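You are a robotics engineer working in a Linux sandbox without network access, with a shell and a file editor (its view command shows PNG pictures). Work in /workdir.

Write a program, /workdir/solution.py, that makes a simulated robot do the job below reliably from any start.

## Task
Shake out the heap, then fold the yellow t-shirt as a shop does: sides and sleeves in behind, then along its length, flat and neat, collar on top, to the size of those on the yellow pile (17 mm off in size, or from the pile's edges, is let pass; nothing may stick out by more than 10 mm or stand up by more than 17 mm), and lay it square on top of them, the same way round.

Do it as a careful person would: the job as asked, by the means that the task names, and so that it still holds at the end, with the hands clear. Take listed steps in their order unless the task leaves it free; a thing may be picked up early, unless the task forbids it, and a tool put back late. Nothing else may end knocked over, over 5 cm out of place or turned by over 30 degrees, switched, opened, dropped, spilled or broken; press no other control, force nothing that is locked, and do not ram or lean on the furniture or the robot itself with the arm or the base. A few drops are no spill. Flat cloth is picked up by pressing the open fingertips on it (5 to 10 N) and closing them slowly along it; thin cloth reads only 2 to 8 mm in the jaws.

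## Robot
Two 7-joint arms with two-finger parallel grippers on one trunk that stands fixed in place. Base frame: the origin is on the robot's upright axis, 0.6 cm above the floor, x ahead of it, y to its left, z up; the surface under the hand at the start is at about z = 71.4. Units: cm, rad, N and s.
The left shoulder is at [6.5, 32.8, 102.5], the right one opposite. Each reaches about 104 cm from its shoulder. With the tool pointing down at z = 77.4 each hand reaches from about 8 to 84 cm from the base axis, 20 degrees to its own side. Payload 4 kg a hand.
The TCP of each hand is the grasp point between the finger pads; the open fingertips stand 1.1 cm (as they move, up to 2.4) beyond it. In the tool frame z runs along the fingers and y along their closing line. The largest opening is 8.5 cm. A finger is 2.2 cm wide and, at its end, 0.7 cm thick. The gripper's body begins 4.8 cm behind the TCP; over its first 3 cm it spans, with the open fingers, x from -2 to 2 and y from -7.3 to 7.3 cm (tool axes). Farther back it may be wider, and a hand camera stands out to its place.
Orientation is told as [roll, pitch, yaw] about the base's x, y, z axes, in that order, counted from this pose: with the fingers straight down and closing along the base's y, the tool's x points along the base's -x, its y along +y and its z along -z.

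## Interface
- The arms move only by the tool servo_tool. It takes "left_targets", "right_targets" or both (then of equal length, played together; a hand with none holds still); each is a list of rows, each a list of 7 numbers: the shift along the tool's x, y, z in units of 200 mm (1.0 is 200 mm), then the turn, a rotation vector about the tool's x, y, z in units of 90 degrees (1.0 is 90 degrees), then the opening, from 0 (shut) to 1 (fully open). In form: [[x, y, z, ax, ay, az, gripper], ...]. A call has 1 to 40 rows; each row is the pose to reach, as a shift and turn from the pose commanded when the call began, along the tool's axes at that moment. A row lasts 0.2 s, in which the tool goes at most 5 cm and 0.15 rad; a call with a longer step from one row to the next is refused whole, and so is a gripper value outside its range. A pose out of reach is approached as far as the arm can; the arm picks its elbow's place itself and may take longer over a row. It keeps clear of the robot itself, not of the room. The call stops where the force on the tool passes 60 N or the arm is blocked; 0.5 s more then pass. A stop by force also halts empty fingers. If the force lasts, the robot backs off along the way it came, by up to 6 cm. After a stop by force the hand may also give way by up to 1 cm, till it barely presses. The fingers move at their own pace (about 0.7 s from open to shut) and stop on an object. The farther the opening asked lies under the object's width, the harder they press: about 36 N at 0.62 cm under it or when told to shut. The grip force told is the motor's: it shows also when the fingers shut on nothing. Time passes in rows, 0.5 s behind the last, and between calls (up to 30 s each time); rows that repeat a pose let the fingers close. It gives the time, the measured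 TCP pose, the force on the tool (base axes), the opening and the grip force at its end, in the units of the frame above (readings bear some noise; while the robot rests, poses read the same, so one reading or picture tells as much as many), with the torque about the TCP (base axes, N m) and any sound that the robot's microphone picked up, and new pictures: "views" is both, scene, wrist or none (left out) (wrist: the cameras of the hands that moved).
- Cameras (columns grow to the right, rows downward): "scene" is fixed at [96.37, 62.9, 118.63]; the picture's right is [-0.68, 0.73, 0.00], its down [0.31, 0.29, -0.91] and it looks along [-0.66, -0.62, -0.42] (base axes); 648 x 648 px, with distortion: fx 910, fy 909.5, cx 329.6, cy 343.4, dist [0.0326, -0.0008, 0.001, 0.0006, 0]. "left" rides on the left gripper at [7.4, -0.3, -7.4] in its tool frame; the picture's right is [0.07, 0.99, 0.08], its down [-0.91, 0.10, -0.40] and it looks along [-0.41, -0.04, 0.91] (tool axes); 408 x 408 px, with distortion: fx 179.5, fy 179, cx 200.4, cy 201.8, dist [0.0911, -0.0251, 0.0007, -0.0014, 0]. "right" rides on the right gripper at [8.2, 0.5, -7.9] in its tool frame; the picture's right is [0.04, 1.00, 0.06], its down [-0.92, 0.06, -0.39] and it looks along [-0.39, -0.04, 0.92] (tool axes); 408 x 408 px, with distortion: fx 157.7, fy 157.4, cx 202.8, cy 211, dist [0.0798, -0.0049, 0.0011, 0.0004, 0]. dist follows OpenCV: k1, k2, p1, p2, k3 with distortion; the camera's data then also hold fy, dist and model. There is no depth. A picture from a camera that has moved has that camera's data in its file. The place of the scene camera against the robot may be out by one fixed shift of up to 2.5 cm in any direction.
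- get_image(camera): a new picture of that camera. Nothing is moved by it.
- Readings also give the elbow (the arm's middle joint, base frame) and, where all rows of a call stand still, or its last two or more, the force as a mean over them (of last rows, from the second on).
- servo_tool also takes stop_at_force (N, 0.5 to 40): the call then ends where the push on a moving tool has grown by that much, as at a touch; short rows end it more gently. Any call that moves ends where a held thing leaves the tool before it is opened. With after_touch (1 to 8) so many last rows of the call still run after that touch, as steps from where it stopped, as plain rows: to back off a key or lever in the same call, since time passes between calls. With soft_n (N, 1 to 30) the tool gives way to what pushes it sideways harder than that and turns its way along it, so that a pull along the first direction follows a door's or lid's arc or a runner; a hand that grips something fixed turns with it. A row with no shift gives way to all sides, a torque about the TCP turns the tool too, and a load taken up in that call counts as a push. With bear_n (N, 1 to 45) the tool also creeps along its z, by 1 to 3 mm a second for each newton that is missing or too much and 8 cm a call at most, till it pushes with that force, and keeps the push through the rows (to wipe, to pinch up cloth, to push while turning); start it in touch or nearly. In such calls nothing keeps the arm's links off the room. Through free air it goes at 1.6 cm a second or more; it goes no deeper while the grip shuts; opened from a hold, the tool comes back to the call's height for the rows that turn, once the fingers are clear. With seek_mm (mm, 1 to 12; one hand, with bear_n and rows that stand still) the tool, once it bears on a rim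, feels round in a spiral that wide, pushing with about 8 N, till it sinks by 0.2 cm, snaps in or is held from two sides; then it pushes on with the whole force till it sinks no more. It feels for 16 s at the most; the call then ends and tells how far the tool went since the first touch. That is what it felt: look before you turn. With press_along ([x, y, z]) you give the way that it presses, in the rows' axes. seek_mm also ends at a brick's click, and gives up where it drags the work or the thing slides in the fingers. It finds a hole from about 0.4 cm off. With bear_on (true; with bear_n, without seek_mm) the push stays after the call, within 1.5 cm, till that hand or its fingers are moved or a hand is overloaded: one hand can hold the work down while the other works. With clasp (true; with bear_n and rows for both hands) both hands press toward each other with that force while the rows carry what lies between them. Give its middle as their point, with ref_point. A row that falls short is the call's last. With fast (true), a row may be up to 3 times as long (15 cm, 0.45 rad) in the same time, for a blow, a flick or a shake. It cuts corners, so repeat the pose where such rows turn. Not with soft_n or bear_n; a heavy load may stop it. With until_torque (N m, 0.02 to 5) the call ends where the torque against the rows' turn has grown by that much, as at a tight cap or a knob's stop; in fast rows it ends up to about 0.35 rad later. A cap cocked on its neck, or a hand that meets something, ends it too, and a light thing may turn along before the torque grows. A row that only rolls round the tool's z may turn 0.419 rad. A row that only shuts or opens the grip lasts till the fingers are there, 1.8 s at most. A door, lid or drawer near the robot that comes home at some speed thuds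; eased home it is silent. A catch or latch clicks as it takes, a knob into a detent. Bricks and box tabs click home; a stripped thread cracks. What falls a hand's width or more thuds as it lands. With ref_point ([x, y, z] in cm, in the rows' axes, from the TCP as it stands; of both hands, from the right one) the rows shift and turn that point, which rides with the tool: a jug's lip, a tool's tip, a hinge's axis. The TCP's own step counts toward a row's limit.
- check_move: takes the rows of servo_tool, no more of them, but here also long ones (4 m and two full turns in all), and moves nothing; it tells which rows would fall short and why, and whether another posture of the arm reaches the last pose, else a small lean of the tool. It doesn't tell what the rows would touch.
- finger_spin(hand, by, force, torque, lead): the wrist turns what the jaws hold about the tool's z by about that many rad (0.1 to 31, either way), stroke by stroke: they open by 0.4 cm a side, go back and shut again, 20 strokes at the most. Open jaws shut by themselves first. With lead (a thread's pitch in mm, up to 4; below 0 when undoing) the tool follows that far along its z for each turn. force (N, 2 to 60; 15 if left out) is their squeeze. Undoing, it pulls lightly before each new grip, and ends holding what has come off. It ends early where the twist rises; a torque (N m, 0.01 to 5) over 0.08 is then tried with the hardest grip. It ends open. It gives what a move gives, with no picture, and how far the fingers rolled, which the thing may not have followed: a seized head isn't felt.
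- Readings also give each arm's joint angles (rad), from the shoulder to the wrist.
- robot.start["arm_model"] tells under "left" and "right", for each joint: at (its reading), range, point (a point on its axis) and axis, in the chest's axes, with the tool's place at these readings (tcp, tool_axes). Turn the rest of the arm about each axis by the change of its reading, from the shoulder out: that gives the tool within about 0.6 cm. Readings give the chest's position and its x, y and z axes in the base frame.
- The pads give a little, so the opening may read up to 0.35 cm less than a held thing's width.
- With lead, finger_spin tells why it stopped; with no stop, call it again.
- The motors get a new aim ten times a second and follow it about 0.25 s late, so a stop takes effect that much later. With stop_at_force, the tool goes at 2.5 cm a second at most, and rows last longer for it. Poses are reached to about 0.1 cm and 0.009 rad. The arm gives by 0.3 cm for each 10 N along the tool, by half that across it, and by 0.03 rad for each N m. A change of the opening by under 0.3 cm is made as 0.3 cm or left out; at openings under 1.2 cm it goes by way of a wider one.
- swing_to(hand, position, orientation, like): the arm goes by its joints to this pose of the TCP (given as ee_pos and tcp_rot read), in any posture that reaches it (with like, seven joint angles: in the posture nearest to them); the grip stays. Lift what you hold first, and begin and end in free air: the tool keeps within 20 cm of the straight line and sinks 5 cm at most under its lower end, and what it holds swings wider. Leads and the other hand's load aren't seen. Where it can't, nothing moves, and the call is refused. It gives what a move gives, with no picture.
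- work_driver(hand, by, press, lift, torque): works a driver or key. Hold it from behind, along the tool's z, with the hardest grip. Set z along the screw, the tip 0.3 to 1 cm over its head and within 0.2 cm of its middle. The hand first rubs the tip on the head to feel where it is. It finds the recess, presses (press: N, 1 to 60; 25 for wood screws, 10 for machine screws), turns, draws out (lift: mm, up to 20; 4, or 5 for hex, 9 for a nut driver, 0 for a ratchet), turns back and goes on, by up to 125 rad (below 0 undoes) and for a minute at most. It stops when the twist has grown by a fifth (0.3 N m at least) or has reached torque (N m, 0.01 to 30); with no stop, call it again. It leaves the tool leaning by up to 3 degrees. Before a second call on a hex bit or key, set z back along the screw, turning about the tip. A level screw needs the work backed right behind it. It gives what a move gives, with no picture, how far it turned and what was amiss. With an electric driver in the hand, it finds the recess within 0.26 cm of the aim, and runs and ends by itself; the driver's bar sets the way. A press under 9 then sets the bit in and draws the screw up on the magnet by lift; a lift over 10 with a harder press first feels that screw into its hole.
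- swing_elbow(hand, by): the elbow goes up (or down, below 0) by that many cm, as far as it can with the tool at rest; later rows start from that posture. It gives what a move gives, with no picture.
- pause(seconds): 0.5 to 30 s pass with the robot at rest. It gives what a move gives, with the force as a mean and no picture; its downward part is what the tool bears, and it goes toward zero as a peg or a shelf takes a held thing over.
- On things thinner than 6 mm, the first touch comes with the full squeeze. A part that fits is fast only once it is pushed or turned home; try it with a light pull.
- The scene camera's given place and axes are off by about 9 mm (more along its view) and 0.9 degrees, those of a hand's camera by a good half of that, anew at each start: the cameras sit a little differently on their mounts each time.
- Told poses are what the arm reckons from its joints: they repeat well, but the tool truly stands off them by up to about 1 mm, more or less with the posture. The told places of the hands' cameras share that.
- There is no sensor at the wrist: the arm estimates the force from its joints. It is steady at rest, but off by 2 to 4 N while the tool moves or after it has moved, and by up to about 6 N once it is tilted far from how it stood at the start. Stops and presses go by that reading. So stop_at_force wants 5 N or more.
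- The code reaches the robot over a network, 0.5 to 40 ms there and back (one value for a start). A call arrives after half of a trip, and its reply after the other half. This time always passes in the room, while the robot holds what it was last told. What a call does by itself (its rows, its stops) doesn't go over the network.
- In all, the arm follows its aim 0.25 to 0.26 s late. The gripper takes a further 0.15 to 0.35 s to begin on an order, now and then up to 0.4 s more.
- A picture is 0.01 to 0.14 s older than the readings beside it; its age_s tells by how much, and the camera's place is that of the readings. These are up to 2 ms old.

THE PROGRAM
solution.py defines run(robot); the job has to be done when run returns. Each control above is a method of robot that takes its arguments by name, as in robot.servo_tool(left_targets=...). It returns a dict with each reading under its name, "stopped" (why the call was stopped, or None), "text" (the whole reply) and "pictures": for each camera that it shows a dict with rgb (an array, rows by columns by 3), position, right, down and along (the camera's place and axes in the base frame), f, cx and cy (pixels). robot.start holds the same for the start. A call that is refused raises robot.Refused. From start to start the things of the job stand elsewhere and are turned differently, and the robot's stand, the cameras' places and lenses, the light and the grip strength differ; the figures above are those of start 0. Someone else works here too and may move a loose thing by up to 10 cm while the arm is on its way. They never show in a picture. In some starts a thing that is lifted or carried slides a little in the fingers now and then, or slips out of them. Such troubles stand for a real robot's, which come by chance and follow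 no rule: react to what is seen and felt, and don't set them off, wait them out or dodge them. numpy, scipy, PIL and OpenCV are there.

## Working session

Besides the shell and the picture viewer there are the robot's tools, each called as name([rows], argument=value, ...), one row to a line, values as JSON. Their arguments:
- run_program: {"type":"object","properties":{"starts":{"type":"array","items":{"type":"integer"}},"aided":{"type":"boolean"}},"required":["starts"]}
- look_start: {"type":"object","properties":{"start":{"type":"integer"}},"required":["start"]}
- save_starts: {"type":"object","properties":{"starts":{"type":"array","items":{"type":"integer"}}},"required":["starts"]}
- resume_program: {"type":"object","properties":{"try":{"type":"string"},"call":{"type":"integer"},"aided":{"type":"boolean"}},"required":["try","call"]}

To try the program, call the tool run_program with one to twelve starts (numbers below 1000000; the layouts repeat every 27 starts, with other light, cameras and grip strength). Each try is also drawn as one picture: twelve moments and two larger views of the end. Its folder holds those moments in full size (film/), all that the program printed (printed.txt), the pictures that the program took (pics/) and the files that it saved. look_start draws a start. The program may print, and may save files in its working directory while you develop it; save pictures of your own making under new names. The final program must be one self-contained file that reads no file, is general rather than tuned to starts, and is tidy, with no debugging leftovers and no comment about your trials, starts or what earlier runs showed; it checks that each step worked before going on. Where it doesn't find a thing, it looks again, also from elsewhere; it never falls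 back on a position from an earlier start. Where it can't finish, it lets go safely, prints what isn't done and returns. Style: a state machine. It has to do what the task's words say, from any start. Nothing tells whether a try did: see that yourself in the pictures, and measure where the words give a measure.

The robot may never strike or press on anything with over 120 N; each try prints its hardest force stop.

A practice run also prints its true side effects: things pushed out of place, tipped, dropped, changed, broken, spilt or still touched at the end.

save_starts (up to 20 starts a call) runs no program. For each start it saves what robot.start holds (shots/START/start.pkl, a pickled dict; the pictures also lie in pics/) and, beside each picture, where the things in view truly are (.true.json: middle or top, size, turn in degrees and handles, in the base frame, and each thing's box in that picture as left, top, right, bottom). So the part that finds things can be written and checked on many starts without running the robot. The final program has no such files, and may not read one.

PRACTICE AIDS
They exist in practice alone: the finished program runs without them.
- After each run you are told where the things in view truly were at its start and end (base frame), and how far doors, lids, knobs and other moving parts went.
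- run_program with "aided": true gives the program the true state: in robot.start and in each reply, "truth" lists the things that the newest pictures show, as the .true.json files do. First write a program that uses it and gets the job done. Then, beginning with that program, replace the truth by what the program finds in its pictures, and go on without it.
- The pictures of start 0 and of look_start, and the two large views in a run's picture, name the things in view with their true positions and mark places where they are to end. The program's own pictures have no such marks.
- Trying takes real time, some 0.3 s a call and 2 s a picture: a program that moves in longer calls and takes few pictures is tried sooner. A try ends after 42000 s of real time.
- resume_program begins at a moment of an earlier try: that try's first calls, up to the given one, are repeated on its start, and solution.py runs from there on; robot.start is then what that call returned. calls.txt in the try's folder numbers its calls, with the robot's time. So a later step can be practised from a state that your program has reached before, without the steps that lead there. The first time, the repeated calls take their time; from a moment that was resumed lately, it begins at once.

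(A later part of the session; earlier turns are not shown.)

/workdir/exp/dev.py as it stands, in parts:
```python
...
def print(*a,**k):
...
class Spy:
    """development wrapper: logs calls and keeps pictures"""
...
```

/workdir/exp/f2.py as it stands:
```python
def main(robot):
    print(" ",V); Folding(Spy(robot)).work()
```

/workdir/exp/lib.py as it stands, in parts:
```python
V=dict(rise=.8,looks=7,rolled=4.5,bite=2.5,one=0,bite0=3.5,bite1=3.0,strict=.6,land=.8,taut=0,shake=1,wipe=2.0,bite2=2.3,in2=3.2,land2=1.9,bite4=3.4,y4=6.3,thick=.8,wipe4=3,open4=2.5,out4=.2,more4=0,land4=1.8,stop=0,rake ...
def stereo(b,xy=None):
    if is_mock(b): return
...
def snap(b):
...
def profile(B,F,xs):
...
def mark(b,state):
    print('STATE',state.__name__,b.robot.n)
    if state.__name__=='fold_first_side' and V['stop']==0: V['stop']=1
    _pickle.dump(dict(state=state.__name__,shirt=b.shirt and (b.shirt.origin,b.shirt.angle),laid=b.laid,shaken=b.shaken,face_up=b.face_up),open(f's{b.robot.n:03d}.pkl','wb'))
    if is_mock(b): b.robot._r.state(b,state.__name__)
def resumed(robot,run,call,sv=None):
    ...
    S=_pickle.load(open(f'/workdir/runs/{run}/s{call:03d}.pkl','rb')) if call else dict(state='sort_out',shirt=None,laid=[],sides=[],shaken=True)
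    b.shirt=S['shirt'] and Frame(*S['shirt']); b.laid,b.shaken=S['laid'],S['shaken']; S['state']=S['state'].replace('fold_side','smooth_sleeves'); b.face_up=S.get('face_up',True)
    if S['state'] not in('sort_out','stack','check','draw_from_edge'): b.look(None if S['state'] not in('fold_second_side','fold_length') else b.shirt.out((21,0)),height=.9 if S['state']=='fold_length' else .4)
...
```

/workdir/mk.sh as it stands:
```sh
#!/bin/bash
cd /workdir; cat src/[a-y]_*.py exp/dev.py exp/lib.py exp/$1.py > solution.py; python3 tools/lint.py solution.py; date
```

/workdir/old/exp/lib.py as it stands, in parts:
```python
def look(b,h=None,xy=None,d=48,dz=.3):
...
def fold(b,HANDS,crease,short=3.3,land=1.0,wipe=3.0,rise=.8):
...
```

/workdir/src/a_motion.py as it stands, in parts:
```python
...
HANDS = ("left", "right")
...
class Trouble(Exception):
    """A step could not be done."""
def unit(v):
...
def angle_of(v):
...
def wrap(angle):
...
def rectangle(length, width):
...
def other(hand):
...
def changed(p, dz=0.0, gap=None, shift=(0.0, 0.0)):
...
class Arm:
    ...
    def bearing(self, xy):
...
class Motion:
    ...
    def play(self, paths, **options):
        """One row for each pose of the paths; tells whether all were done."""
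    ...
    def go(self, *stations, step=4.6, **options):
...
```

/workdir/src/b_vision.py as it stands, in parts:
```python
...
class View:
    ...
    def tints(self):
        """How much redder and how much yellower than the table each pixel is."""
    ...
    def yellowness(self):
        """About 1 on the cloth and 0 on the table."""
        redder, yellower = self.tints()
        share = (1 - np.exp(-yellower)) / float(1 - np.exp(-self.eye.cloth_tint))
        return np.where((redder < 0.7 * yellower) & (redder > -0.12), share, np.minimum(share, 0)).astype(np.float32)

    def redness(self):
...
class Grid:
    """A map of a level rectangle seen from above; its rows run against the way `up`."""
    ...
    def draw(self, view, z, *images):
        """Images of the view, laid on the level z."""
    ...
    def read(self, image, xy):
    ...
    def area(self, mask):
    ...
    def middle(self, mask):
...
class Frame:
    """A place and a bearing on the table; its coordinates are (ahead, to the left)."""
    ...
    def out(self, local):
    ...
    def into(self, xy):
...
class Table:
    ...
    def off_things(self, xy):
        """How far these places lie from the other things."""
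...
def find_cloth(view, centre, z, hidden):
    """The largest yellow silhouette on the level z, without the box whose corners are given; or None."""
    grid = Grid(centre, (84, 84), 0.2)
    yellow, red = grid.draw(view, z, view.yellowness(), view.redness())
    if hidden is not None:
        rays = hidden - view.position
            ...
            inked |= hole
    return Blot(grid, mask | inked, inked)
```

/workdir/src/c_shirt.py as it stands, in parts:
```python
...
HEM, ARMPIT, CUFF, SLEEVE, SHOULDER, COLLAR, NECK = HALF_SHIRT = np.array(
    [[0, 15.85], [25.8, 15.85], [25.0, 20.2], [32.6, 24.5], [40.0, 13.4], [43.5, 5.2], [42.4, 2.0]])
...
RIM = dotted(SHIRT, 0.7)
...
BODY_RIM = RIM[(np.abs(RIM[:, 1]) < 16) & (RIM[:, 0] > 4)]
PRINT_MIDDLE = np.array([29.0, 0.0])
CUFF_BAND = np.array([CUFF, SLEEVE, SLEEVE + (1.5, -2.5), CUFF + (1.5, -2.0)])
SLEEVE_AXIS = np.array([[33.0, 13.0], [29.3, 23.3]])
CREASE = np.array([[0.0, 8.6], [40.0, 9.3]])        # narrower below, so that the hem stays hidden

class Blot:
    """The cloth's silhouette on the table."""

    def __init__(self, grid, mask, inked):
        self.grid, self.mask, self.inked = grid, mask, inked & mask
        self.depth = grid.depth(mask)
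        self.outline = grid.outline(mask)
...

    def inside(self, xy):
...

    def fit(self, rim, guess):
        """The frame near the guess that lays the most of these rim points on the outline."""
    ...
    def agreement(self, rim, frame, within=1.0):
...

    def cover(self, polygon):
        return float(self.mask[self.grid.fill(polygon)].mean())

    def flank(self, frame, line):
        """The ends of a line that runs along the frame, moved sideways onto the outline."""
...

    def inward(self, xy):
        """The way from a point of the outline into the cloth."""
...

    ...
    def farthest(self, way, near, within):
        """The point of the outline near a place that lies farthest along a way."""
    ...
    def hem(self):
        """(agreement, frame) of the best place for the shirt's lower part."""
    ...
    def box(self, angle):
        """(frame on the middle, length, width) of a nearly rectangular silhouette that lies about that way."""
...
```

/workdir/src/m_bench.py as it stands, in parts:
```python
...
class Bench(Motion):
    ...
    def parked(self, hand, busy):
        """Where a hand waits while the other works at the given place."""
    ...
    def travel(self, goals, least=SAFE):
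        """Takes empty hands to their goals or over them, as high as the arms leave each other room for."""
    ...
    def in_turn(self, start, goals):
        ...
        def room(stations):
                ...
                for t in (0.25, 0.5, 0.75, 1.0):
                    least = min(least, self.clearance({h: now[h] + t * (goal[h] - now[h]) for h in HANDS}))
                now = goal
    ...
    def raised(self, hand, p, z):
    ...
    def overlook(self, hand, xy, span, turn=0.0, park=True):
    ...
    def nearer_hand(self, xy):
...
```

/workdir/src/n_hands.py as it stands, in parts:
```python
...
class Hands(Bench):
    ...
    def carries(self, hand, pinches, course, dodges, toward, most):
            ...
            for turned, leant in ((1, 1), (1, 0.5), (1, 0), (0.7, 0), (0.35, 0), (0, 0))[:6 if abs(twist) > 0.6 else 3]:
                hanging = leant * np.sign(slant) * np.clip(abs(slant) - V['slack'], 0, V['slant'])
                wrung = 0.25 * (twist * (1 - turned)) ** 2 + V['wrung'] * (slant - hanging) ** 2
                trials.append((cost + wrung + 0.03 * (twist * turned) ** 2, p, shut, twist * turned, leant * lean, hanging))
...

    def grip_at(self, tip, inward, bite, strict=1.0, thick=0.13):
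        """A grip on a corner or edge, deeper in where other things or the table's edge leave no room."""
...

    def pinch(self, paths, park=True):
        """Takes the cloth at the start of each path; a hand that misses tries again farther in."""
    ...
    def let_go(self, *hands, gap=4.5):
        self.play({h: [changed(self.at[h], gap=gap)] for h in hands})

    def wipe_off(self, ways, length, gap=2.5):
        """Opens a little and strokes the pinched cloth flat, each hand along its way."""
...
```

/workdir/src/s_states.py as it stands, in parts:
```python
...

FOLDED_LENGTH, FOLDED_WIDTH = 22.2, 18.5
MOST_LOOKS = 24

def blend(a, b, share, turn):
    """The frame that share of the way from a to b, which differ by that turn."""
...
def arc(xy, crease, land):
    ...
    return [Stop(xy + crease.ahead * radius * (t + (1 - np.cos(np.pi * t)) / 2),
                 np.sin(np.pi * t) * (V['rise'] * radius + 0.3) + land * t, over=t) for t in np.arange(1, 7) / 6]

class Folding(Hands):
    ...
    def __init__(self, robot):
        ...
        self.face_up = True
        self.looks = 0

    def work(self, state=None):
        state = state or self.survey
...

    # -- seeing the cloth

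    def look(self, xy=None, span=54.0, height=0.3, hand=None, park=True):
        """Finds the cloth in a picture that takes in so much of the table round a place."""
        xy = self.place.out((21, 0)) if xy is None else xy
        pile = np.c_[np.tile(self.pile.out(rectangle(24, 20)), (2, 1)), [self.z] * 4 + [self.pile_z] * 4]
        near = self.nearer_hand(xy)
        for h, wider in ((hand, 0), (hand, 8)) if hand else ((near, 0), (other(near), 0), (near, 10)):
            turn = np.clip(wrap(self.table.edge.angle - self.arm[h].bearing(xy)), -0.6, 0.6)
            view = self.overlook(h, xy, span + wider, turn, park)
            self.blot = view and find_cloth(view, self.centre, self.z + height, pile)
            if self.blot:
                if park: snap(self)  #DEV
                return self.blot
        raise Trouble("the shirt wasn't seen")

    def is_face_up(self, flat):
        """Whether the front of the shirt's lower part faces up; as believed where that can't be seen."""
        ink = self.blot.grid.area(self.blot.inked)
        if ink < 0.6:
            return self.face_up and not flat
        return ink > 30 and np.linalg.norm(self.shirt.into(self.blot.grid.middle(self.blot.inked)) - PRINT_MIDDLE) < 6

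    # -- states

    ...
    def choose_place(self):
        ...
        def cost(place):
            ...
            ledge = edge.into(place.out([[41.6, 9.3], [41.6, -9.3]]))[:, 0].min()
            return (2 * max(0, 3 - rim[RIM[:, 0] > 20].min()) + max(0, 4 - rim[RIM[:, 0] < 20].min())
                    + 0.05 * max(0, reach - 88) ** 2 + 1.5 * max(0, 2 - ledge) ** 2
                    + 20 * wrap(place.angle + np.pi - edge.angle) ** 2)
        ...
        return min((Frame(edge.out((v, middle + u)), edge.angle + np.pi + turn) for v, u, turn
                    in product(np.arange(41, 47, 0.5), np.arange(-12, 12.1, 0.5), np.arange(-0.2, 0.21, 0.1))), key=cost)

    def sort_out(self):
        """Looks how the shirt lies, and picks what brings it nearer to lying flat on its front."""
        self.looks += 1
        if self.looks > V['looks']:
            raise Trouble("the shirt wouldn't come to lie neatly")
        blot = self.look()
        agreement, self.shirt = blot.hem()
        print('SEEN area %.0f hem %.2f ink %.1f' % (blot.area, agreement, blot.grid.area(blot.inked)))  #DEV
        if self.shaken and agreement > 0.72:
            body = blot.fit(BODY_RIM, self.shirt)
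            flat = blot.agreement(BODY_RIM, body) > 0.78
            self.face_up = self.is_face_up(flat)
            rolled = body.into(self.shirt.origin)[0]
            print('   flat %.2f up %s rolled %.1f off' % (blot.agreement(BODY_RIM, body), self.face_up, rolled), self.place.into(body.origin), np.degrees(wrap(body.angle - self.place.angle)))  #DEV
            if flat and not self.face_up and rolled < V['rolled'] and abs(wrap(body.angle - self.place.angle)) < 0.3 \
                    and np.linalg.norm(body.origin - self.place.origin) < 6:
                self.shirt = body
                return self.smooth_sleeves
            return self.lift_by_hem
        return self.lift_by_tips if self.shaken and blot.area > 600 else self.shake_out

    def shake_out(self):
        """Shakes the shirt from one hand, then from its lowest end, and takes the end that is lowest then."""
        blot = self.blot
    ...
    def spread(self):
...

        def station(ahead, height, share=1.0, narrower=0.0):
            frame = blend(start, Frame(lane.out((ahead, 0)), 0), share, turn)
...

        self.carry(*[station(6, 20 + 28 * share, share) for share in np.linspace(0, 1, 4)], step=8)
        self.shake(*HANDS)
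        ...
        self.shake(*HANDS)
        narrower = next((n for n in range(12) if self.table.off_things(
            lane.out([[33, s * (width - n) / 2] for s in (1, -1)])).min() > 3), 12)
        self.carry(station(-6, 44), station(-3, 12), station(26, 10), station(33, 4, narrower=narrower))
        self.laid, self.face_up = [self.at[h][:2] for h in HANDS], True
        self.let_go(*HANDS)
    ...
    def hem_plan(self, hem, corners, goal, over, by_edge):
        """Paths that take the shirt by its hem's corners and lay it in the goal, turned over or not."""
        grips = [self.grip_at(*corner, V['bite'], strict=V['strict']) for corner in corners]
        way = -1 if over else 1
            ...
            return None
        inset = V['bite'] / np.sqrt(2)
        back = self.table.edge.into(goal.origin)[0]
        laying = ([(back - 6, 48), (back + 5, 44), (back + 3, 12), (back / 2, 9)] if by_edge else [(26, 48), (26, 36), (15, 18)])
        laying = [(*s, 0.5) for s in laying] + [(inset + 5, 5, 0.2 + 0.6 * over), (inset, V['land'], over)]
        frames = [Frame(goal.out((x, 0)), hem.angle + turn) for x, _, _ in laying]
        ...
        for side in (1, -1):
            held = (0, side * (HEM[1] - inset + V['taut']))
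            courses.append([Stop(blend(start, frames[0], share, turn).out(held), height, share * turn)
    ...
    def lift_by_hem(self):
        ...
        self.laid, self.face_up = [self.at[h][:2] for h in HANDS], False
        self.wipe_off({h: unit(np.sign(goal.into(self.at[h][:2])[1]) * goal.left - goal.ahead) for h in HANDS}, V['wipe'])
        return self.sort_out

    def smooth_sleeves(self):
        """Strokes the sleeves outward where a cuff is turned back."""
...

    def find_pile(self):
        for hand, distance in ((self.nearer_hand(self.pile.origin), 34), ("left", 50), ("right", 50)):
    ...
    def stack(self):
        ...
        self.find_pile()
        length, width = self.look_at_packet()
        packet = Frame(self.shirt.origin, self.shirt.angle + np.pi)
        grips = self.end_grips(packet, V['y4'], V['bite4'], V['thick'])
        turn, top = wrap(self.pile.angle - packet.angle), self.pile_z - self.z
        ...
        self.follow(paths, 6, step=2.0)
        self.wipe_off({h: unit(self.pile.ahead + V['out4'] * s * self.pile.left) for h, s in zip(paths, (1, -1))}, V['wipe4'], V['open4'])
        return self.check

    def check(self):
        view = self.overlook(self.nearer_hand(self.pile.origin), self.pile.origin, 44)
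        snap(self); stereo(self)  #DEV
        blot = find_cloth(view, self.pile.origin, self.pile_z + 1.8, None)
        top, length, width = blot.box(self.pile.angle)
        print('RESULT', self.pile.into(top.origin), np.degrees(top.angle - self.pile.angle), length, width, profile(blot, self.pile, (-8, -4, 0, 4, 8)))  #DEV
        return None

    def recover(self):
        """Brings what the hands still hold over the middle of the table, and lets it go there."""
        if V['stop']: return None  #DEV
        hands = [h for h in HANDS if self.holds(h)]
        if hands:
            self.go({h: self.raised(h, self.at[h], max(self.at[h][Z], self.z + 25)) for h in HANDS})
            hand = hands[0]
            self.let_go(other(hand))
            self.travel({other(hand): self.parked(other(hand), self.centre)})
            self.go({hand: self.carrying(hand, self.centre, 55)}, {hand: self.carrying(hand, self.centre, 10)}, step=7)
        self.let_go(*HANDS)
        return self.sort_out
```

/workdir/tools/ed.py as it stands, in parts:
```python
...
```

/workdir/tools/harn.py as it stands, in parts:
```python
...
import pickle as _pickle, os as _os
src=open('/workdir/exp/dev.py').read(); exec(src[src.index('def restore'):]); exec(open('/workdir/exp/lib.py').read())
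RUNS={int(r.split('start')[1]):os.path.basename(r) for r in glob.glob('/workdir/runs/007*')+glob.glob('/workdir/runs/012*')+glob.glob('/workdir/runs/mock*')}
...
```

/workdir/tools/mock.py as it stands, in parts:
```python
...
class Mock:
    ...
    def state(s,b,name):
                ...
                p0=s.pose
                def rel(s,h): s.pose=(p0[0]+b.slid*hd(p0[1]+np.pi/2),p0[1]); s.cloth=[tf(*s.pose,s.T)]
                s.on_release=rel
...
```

View /workdir/view/a.png

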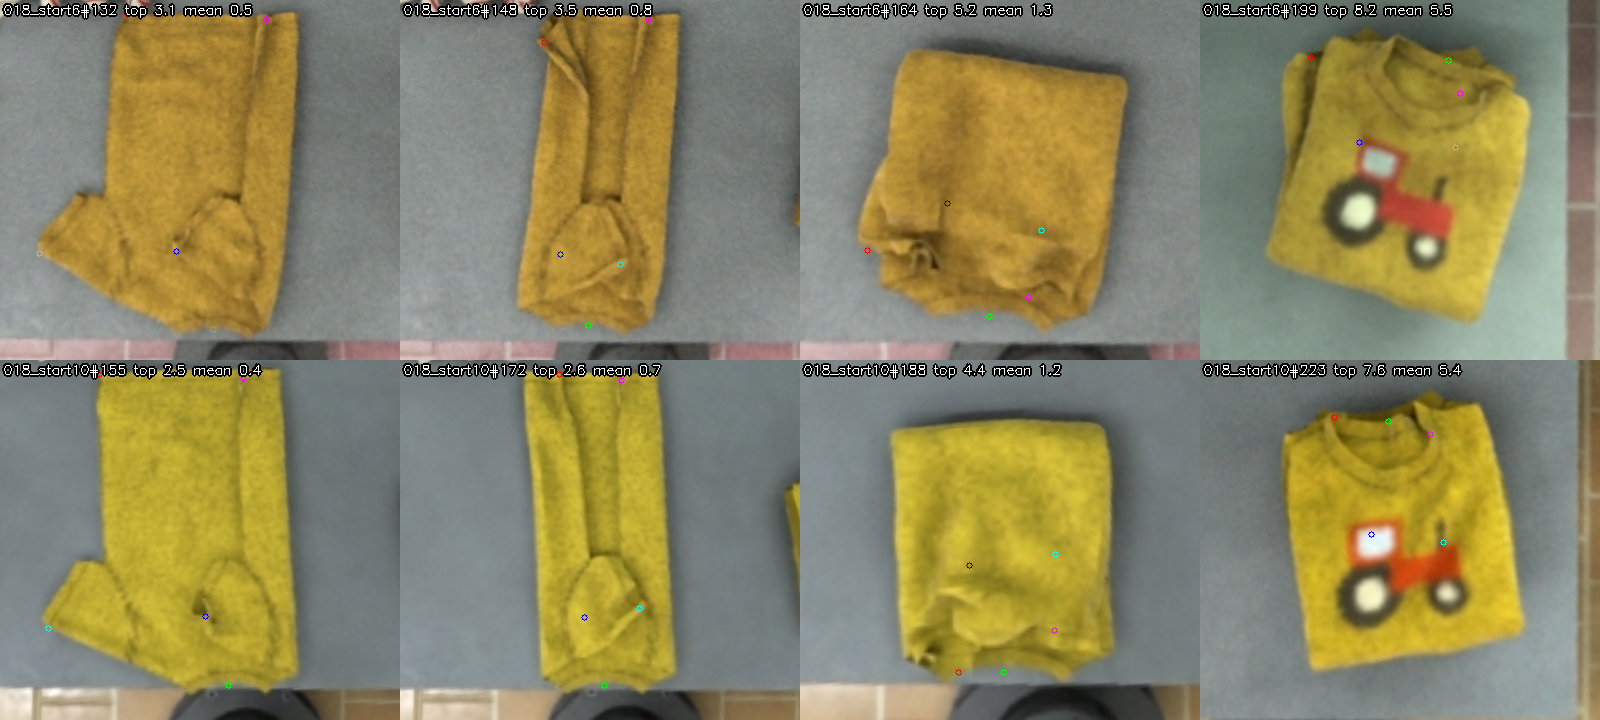

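```bash
cd /workdir && cat > /tmp/e.py <<'E'
exec(open('/workdir/tools/ed.py').read())
# vision
sub(B,"""        redder, yellower = self.tints()
        return ((redder > 0.5 * self.eye.cloth_tint) & (redder > 0.8 * yellower)).astype(np.float32)
""","""        return (self.tints()[0] > 0.62).astype(np.float32)
""")
sub(B,"    yellow, red = grid.draw(view, z, view.yellowness(), view.redness())\n    if hidden",
      "    yellow, red, green = grid.draw(view, z, view.yellowness(), view.redness(), view.logs[..., 1])\n    if hidden")
sub(B,"    return Blot(grid, mask | inked, inked)","    return Blot(grid, mask | inked, inked, inked & (red < 0.1) & (green < np.median(green[mask]) - 0.5))")
sub(C,'''    """The cloth's silhouette on the table."""

    def __init__(self, grid, mask, inked):
        self.grid, self.mask, self.inked = grid, mask, inked & mask
''','''    """The cloth's silhouette on the table, with what shows of its print and of the print's dark wheels."""

    def __init__(self, grid, mask, inked, wheels):
        self.grid, self.mask, self.inked, self.wheels = grid, mask, inked, wheels
''')
between(C,"PRINT_MIDDLE =","CREASE =","")
sub(C,"[[0.0, 8.6], [40.0, 9.3]]","[[0.0, 8.7], [40.0, 9.5]]")
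between(C,"    def cover(","    def flank(","")
sub(C,"    def inward(self, xy):",'''    def excess(self, frame, length, width):
        """How far the cloth reaches beyond a rectangle round the frame's origin."""
        return float((np.abs(frame.into(self.outline)) - (length / 2, width / 2)).max())

    def inward(self, xy):''')
# hands
between(N,"    def grip_at(","    def pinch(self",'''    def grip_at(self, tip, inward, bite, strict=0.6, thick=0.13, giving_way=None):
        """A grip on a corner or edge; deeper in, or along the way given, where other things leave no room."""
        gap = bite + 1.2
        for moved in np.arange(0.0, 6.0, 0.5):
            xy = tip + bite * inward + moved * (inward if giving_way is None else giving_way)
            if self.table.off_things(xy - (gap + 0.7) * inward)[0] > 1.0 \\
                    and self.table.edge.into(xy - gap / 2 * inward)[0] > 0.5:
                break
        return Grip(xy, inward, gap, strict, thick)

''')
sub(N,"np.clip(abs(slant) - V['slack'], 0, V['slant'])","np.clip(abs(slant) - 0.3, 0, 0.9)")
sub(N,"V['wrung']","0.4")
sub(N,"        self.play({h: [changed(self.at[h], gap=gap)] for h in hands})","        self.play({h: [changed(self.at[h], gap=gap)] for h in hands})")
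# states
between(S,"FOLDED_LENGTH, FOLDED_WIDTH","def blend",'''FOLDED = np.array([22.3, 18.5])           # length and width of a shirt on the pile
FOLDED_PRINT = np.array([-3.5, 1.0])      # the middle of its print
HEM_SHORT = 2.8          # how far short of the collar's tips the hem is to end
CURL = 0.8               # how far outside a side's crease the fold is aimed
HEM_BITE = 2.5
MOST_LOOKS = 30


''')
sub(S,"V['rise']","0.8")
between(S,"    def work(self","    # -- seeing the cloth",'''    def work(self, state):
        """Runs the states; after a step that fails, the shirt is put down and looked at anew."""
        while state:
            mark(self, state)  #DEV
            try:
                state = state()
            except (Trouble, self.robot.Refused) as trouble:
                print(f"{state.__name__}: {trouble}")
                self.troubles += 1
                if state == self.finish:
                    return
                hopeless = self.place is None or self.troubles > V['troubles'] or self.looks > V['looks']
                state = self.finish if hopeless else self.recover

''')
sub(S,"        self.looks = 0\n","        self.looks = self.troubles = 0\n        self.done = False\n")
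between(S,"    def look(self,","    # -- states",'''    def look(self, xy=None, span=54.0, height=0.3, hand=None, park=True):
        """Finds the cloth in a picture that takes in so much of the table round a place."""
        xy = self.place.out((21, 0)) if xy is None else xy
        pile = np.c_[np.tile(self.pile.out(rectangle(24, 20)), (2, 1)), [self.z] * 4 + [self.pile_z] * 4]
        near = self.nearer_hand(xy)
        for h, wider in ((hand, 0), (hand, 8)) if hand else ((near, 0), (other(near), 0), (near, 10)):
            turn = np.clip(wrap(self.table.edge.angle - self.arm[h].bearing(xy)), -0.6, 0.6)
            view = self.overlook(h, xy, span + wider, turn, park)
            self.blot = view and find_cloth(view, self.centre, self.z + height, pile)
            if self.blot:
                if park: snap(self)  #DEV
                return self.blot
        raise Trouble("the shirt wasn't seen")

    def is_face_up(self, flat):
        """Whether the front of the shirt's lower part faces up; as believed where that can't be seen."""
        if self.blot.grid.area(self.blot.inked) < 3:
            return self.face_up and not flat
        return self.blot.grid.area(self.blot.wheels) > 0.25 * self.blot.grid.area(self.blot.inked)

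''')
sub(S,"1.5 * max(0, 2 - ledge) ** 2","1.5 * max(0, 0.5 - ledge) ** 2 + 0.3 * ledge")
sub(S,"2 * max(0, 3 - rim[RIM[:, 0] > 20].min()) + max(0, 4 - rim[RIM[:, 0] < 20].min())","2 * max(0, 3.5 - rim[RIM[:, 0] > 20].min()) + 2 * max(0, 4 - rim[RIM[:, 0] < 20].min())")
sub(S,"np.arange(41, 47, 0.5)","np.arange(40, 46, 0.5)")
between(S,"    def sort_out(self","    def shake_out(self",'''    def sort_out(self):
        """Looks how the shirt lies, and picks what brings it nearer to lying flat on its front."""
        self.looks += 1
        if self.looks > V['looks']:
            raise Trouble("the shirt wouldn't come to lie neatly")
        blot = self.look()
        agreement, self.shirt = blot.hem()
        print('SEEN area %.0f hem %.2f ink %.1f/%.1f' % (blot.area, agreement, blot.grid.area(blot.inked), blot.grid.area(blot.wheels)))  #DEV
        if not self.shaken or blot.area < 600:
            return self.shake_out
        if agreement < 0.87:
            return self.lift_by_tips
        body = blot.fit(BODY_RIM, self.shirt)
        flat = blot.agreement(BODY_RIM, body) > 0.8 and abs(body.into(self.shirt.origin)[0]) < 2.5
        self.face_up = self.is_face_up(flat)
        print('   flat %.2f up %s rolled %.1f off' % (blot.agreement(BODY_RIM, body), self.face_up, body.into(self.shirt.origin)[0]), self.place.into(body.origin), np.degrees(wrap(body.angle - self.place.angle)))  #DEV
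        if not flat or self.face_up or abs(wrap(body.angle - self.place.angle)) > 0.25 \\
                or np.linalg.norm(body.origin - self.place.origin) > 5:
            return self.lift_by_hem
        self.shirt = body
        return self.fold_first_side

''')
between(S,"        def station(ahead","        self.carry(*[station(6, 20",'''        def station(ahead, height, share=1.0, aside=0.0, narrower=0.0):
            frame = blend(start, Frame(lane.out((ahead, aside)), 0), share, turn)
            return self.carrying_pair(frame, width - narrower, height, {h: yaws[h] + share * turn for h in HANDS})

        def crowding(end):
            aside, narrower = end
            room = self.table.off_things(lane.out([[33, aside + s * (width - narrower) / 2] for s in (1, -1)]))
            return 4 * np.maximum(6.5 - room, 0).sum() + narrower + 0.7 * abs(aside)

''')
between(S,"        narrower = next(","        self.laid, self.face_up = [self.at[h][:2] for h in HANDS], True",'''        aside, narrower = min(product(range(-7, 8), range(11)), key=crowding)
        print('END', aside, narrower)  #DEV
        self.carry(station(-6, 44, aside=aside), station(-3, 12, aside=aside), station(26, 10, aside=aside),
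                   station(33, 4, aside=aside, narrower=narrower))
''')
sub(S,"self.grip_at(*corner, V['bite'], strict=V['strict'])","self.grip_at(*corner, HEM_BITE)")
sub(S,"inset = V['bite'] /","inset = HEM_BITE /")
sub(S,"(inset, V['land'], over)","(inset, 0.8, over)")
sub(S," + V['taut']","")
sub(S,"for h in HANDS}, V['wipe'])","for h in HANDS})")
sub(N,"def wipe_off(self, ways, length, gap=2.5)","def wipe_off(self, ways, length=2.0, gap=2.5)")
between(S,"    def smooth_sleeves(","    def find_pile(",'''    def fold(self, grips, crease, landings):
        """Folds the gripped cloth over a crease, with a hand for each grip, and sets it down at these heights."""
        way = crease.ahead
        paths = self.plan(grips, [arc(g.xy, crease, land) for g, land in zip(grips, landings)], way)
        if not paths:
            raise Trouble("the fold is out of reach")
        self.pinch(paths)
        self.follow(paths, 0, 3, step=3.0)
        self.follow(paths, 3, step=3.0)
        self.wipe_off({h: 2 * (g.inward @ way) * way - g.inward for h, g in zip(paths, grips)})

    def fold_side(self, side, line):
        """Folds in a side and its sleeve along a line of the shirt's frame."""
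        shirt, blot, flip = self.shirt, self.blot, np.array([1, side])
        outward = side * shirt.left
        low, high = shirt.out(line) + CURL * outward
        corner, inward = blot.corner(shirt, HEM * flip)
        cuff = blot.farthest(outward, shirt.out(SLEEVE * flip), 7)
        grips = [self.grip_at(corner, unit(inward - 0.3 * outward), 3.5, giving_way=shirt.ahead),
                 self.grip_at(cuff, blot.inward(cuff), 3.0, strict=0.5)]
        self.fold(grips, Frame(low, angle_of(high - low) - side * np.pi / 2), (1.1, 1.3))

    def fold_first_side(self):
        """Folds in the side that is toward the pile."""
        self.fold_side(1, CREASE)
        rim = RIM[(RIM[:, 1] < 7) & (RIM[:, 1] > -16)]
        self.shirt = self.look(self.shirt.out((21, 0)), height=0.5).fit(rim, self.shirt)
        print('SIDE', self.blot.agreement(rim, self.shirt), profile(self.blot, self.shirt, (2, 10, 20, 30, 38)))  #DEV
        if self.blot.agreement(rim, self.shirt) < 0.7 or np.abs(self.blot.flank(self.shirt, CREASE) - CREASE).max() > 2:
            raise Trouble("the first side doesn't lie neatly")
        return self.fold_second_side

    def fold_second_side(self):
        """Folds in the other side, at the pile's width from the first crease."""
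        self.fold_side(-1, self.blot.flank(self.shirt, CREASE) - CREASE * [0, 2])
        strip, length, width = self.look(self.shirt.out((21, 0)), height=0.9).box(self.shirt.angle)
        print('STRIP', length, width, self.blot.excess(strip, length, width), profile(self.blot, self.shirt, (2, 10, 20, 30, 38)))  #DEV
        if abs(width - FOLDED[1]) > 2 or length < 40 or self.blot.excess(strip, length, width) > 2:
            raise Trouble("the second side doesn't lie neatly")
        return self.fold_length

    def end_grips(self, frame, aside, bite, thick):
        """Grips through all layers on the rear end of a folded piece, so far to each side of its middle line."""
        grips = []
        for side in (1, -1):
            line = frame.out(np.linspace((-30, side * aside), (0, side * aside), 300))
            xy = line[np.argmax(self.blot.inside(line) > 0)] + bite * frame.ahead
            grips.append(Grip(xy, unit(frame.ahead - 0.3 * side * frame.left), max(4.8, bite + 1.4), 0.6, thick))
        return grips

    def fold_length(self):
        """Folds the hem onto the shoulders."""
        strip, _, width = self.blot.box(self.shirt.angle)
        self.fold(self.end_grips(strip, width / 2 - V['in2'], 2.8, 0.35),
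                  Frame(strip.out((-V['short'] / 2, 0)), strip.angle), (V['land2'], V['land2']))
        self.shirt = Frame(strip.out((FOLDED[0] / 2, 0)), strip.angle)
        return self.draw_from_edge

    def measure_fold(self):
        """Finds the folded shirt and checks its shape; gives its length."""
        self.shirt, *size = self.look(self.shirt.origin, 42, 1.5).box(self.shirt.angle)
        print('PACKET', *size, self.blot.excess(self.shirt, *size), profile(self.blot, self.shirt, (-8, -4, 0, 4, 8)))  #DEV
        if np.abs(size - FOLDED).max() > V['tol'] + 1.4 or self.blot.excess(self.shirt, *size) > V['tol'] + 1.1:
            raise Trouble("the fold isn't neat")
        return size[0]

    def draw_from_edge(self):
        """Draws the folded shirt away from the table's edge, so that fingers have room before its collar."""
        length = self.measure_fold()
        packet = self.shirt
        way = 5.5 - self.table.edge.into(packet.out((length / 2, 0)))[0]
        if way > 2:
            grip = self.grip_at(packet.out((-length / 2, 0)), packet.ahead, 2.8, 2.0, 0.3)
            paths = self.plan([grip], [[Stop(grip.xy - d * packet.ahead, 0.8, 0, 0) for d in (0.5, way)]], packet.ahead)
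            if not paths:
                raise Trouble("the fold is out of reach")
            self.pinch(paths)
            self.follow(paths, step=1.5)
            self.wipe_off({h: -packet.ahead for h in paths}, 1.0, 3.5)
        return self.stack

''')
sub(S,"        length, width = self.look_at_packet()\n        packet = Frame(","        self.measure_fold()\n        packet = Frame(")
sub(S,"V['y4'], V['bite4'], V['thick']","6.3, V['bite4'], 0.8")
sub(S,"V['out4'] * s * self.pile.left) for h, s in zip(paths, (1, -1))}, V['wipe4'], V['open4'])","0.2 * s * self.pile.left) for h, s in zip(paths, (1, -1))}, 3.0)")
between(S,"    def check(self",None,'''    def check(self):
        """Looks whether the shirt lies square on the pile, print up and the same way round."""
        near = self.nearer_hand(self.pile.origin)
        for hand, span in ((near, 44), (other(near), 44), (near, 52)):
            view = self.overlook(hand, self.pile.origin, span)
            self.blot = blot = view and find_cloth(view, self.pile.origin, self.pile_z + 1.8, None)
            if blot:
                break
        else:
            raise Trouble("the pile wasn't seen")
        snap(self); stereo(self)  #DEV
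        top, length, width = blot.box(self.pile.angle)  #DEV
        print('RESULT', self.pile.into(top.origin), np.degrees(top.angle - self.pile.angle), length, width, blot.excess(self.pile, *FOLDED), blot.excess(top, length, width), blot.grid.area(blot.inked), blot.inked.any() and self.pile.into(blot.grid.middle(blot.inked)), profile(blot, self.pile, (-8, -4, 0, 4, 8)))  #DEV
        self.done = (blot.excess(self.pile, *FOLDED) < V['tol'] + 1.6 and blot.grid.area(blot.inked) > 35
                     and np.linalg.norm(self.pile.into(blot.grid.middle(blot.inked)) - FOLDED_PRINT) < 3)
        return self.finish if self.done else self.take_back

    def take_back(self):
        """Takes a shirt that lies badly off the pile again."""
        hand = self.nearer_hand(self.pile.origin)
        grip = Grip(self.pile.out((5, 0)), self.pile.ahead, 4.0, 0.0, 0.0)
        for _, p, shut in self.pinches(hand, grip, floor=self.pile_z - self.z + 1.5)[:1]:
            self.pinch({hand: [p, shut]})
        raise Trouble("the shirt didn't lie neatly on the pile")

    def recover(self):
        """Brings what the hands still hold over the middle of the table, and lets it go there."""
        hands = [h for h in HANDS if self.holds(h)]
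        if hands:
            hand = hands[0]
            self.let_go(other(hand))
            self.go({h: self.raised(h, self.at[h], max(self.at[h][Z], self.z + 12)) for h in HANDS})
            self.travel({other(hand): self.parked(other(hand), self.centre)})
            self.go({hand: self.raised(hand, self.at[hand], self.z + 50)},
                    *({hand: self.carrying(hand, self.centre, height)} for height in (55, 10)), step=7)
        self.let_go(*HANDS)
        return self.sort_out

    def finish(self):
        """Lets go, takes the hands clear, and says what is left undone."""
        if any(self.holds(h) for h in HANDS):
            self.recover()
        if self.centre is not None:
            self.travel({h: self.parked(h, self.centre) for h in HANDS})


def run(robot):
    job = Folding(robot)
    job.work(job.survey)
    print("The shirt lies folded on the pile." if job.done else "Not done: the shirt isn't folded and on the pile.")
''')
L='/workdir/exp/lib.py'
between(L,"V=dict(","def stereo","V=dict(looks=9,troubles=12,in2=3.2,short=2.8,land2=1.9,bite4=3.9,more4=.5,land4=1.8,tol=0,stop=0)\n")
sub(L,"    if state.__name__=='fold_first_side' and V['stop']==0: V['stop']=1\n","    if state.__name__=='fold_first_side' and V['stop']: V['troubles']=0\n")
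sub(L,"S['state']=S['state'].replace('fold_side','smooth_sleeves')","S['state']=S['state'].replace('fold_side','fold_first_side').replace('smooth_sleeves','fold_first_side')")
open('/workdir/exp/f2.py','w').write('''def main(robot):
    print(" ",V); b=Folding(Spy(robot)); b.work(b.survey); print('DONE',b.done)
''')
sub('/workdir/tools/mock.py',"b.slid*hd","0*hd")
E
python3 /tmp/e.py; ./mk.sh f2; cat > /tmp/ink.py <<'E'
exec(open('/workdir/tools/tops.py').read())
import re
for f in sorted(glob.glob('/workdir/runs/01[378]*/log.txt')):
    run=f.split('/')[-2]; S=survey(run); txt=open(f).read(); VV={v.n:v for v in views(run,S,50)}
    for m in re.finditer(r'STATE (lift_by_hem|smooth_sleeves|fold_side|check) (\d+)',txt):
        n=int(m[2])+(3 if m[1]=='check' else 0)
        if n<52: continue
        v=VV[max(k for k in VV if k<=n)]
        pile=np.c_[np.tile(S['P'].out(rectangle(24,20)),(2,1)),[S['z']]*4+[S['pile_z']]*4]
        if m[1]=='check':
            B=find_cloth(v,S['P'].origin,S['pile_z']+1.8,None); print('CHECK',run,B.excess(S['P'],*FOLDED),B.grid.area(B.inked),S['P'].into(B.grid.middle(B.inked))); continue
        B=find_cloth(v,S['centre'],S['z']+.3,pile); c=np.array(v.truth['own_corners'])[:,:2]; d=c[0]-c[1]; e=c[2:].mean(0)-c[:2].mean(0); up=d[0]*e[1]-d[1]*e[0]<0
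        if B.inked.any() or (not up and m[1]=='lift_by_hem'): print(run,n,'truly up' if up else 'truly down','%.1f %.1f'%(B.grid.area(B.inked),B.grid.area(B.wheels)),'hem %.2f'%B.hem()[0])
E
python3 /tmp/ink.py
```

```text
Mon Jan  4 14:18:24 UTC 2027
013_start12 97 truly down 0.0 0.0 hem 0.82
013_start12 114 truly up 49.8 8.4 hem 1.00
013_start12 131 truly down 0.0 0.0 hem 0.85
013_start12 209 truly down 0.0 0.0 hem 1.00
013_start26 140 truly down 59.0 7.8 hem 0.79
013_start26 159 truly down 13.7 0.0 hem 1.00
013_start26 176 truly down 0.0 0.0 hem 1.00
CHECK 013_start26 1.3133903090767731 67.60000000000001 [-5.34  0.72]
013_start3 98 truly up 50.6 5.6 hem 0.84
013_start3 115 truly up 52.2 9.8 hem 0.99
CHECK 013_start3 1.7634194821574773 58.72000000000001 [-0.02  0.03]
013_start4 100 truly down 0.0 0.0 hem 0.75
013_start9 170 truly up 51.2 5.9 hem 0.84
CHECK 017_start2 0.721759602659823 63.44000000000001 [-5.35  0.46]
CHECK 018_start10 0.6352942545331643 49.08000000000001 [-4.44  1.39]
018_start13 192 truly down 0.0 0.0 hem 0.78
018_start13 209 truly up 43.2 5.0 hem 1.00
018_start13 225 truly down 0.0 0.0 hem 0.84
018_start14 145 truly up 36.3 6.6 hem 1.00
018_start17 151 truly down 0.0 0.0 hem 0.80
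018_start21 146 truly down 0.0 0.0 hem 0.80
018_start21 172 truly down 0.0 0.0 hem 0.73
018_start21 218 truly up 17.1 2.8 hem 0.81
018_start5 105 truly up 8.3 1.8 hem 1.00
018_start5 123 truly up 61.6 8.8 hem 0.99
018_start5 223 truly up 50.6 12.0 hem 0.99
018_start6 100 truly up 30.2 6.7 hem 0.99
CHECK 018_start6 2.105716673427189 61.360000000000014 [-4.    0.39]
018_start7 200 truly down 0.0 0.0 hem 1.00
018_start7 217 truly up 4.9 0.0 hem 1.00
```

```bash
cd /workdir && cat > /tmp/i2.py <<'E'
exec(open('/workdir/tools/tops.py').read())
T=[]
for run,n in (('018_start7',216),('018_start5',206),('013_start12',208),('013_start26',158),('018_start5',104)):
    S=survey(run); v=next(views(run,S,n)); c=np.array(v.truth['own_corners'])[2:,:2].mean(0)*.93+.07*np.array(v.truth['centre'][:2])
    G=Grid(c,(18,22),.1,S['E'].angle); r,y=v.tints(); print(run,v.hand,vars(v.eye))
    im,r,y,Y,g=G.draw(v,S['z']+.5,v.rgb,r,y,v.yellowness(),v.logs[...,1]); g-=np.median(g[Y>.7]); print(np.median(im[Y>.7],0),np.median(r[Y>.7]),r.max(),g.min(),im.reshape(-1,3)[g.argmin()],im.reshape(-1,3)[r.argmax()])
    cm=lambda a:cv2.applyColorMap(np.clip(a*255,0,255).astype('u1'),cv2.COLORMAP_JET)[...,::-1]
    T+=[im,cm(r),cm(Y),cm(-g)]
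sheet([T[4*j+i] for i in range(4) for j in range(5)],5)
E
python3 /tmp/i2.py | cut -c1-200
```

```text
018_start7 left {'mount': array([0., 0., 0., 0., 0., 0.]), 'table_tint': array([-0.04, -0.05], dtype=float32), 'cloth_tint': 1.5330629348754883, 'outer_slope': np.float64(0.3699999999999999)}
[160. 140.  27.] 0.16072737 1.043006 -1.3596225 [29 28 18] [178  62   7]
018_start5 right {'mount': array([ 0.12, -0.01, -1.77, -0.01,  0.01,  0.  ]), 'table_tint': array([-0.08, -0.02], dtype=float32), 'cloth_tint': 0.8419604301452637, 'outer_slope': np.float64(0.40999999
[148. 118.  51.] 0.30229717 0.7407395 -0.9620981 [51 42 32] [122  57  45]
013_start12 left {'mount': array([ 0.34,  0.14, -1.07, -0.01, -0.  ,  0.  ]), 'table_tint': array([0.05, 0.07], dtype=float32), 'cloth_tint': 0.8164571523666382, 'outer_slope': np.float64(0.4399999999
[158. 116.  43.] 0.25175887 0.6499998 -0.7587037 [60 49 40] [147  65  36]
013_start26 left {'mount': array([-0.08,  0.25,  0.57,  0.  ,  0.  ,  0.  ]), 'table_tint': array([-0.13,  0.08], dtype=float32), 'cloth_tint': 0.839545726776123, 'outer_slope': np.float64(0.339999999
[115.  95.  34.] 0.32301623 0.74359584 -0.57372 [55 46 18] [114  57  34]
018_start5 right {'mount': array([ 0.12, -0.01, -1.77, -0.01,  0.01,  0.  ]), 'table_tint': array([-0.08, -0.02], dtype=float32), 'cloth_tint': 0.8419604301452637, 'outer_slope': np.float64(0.40999999
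[161. 129.  55.] 0.29782426 1.1573055 -0.93542767 [83 45 43] [163  52  56]
```

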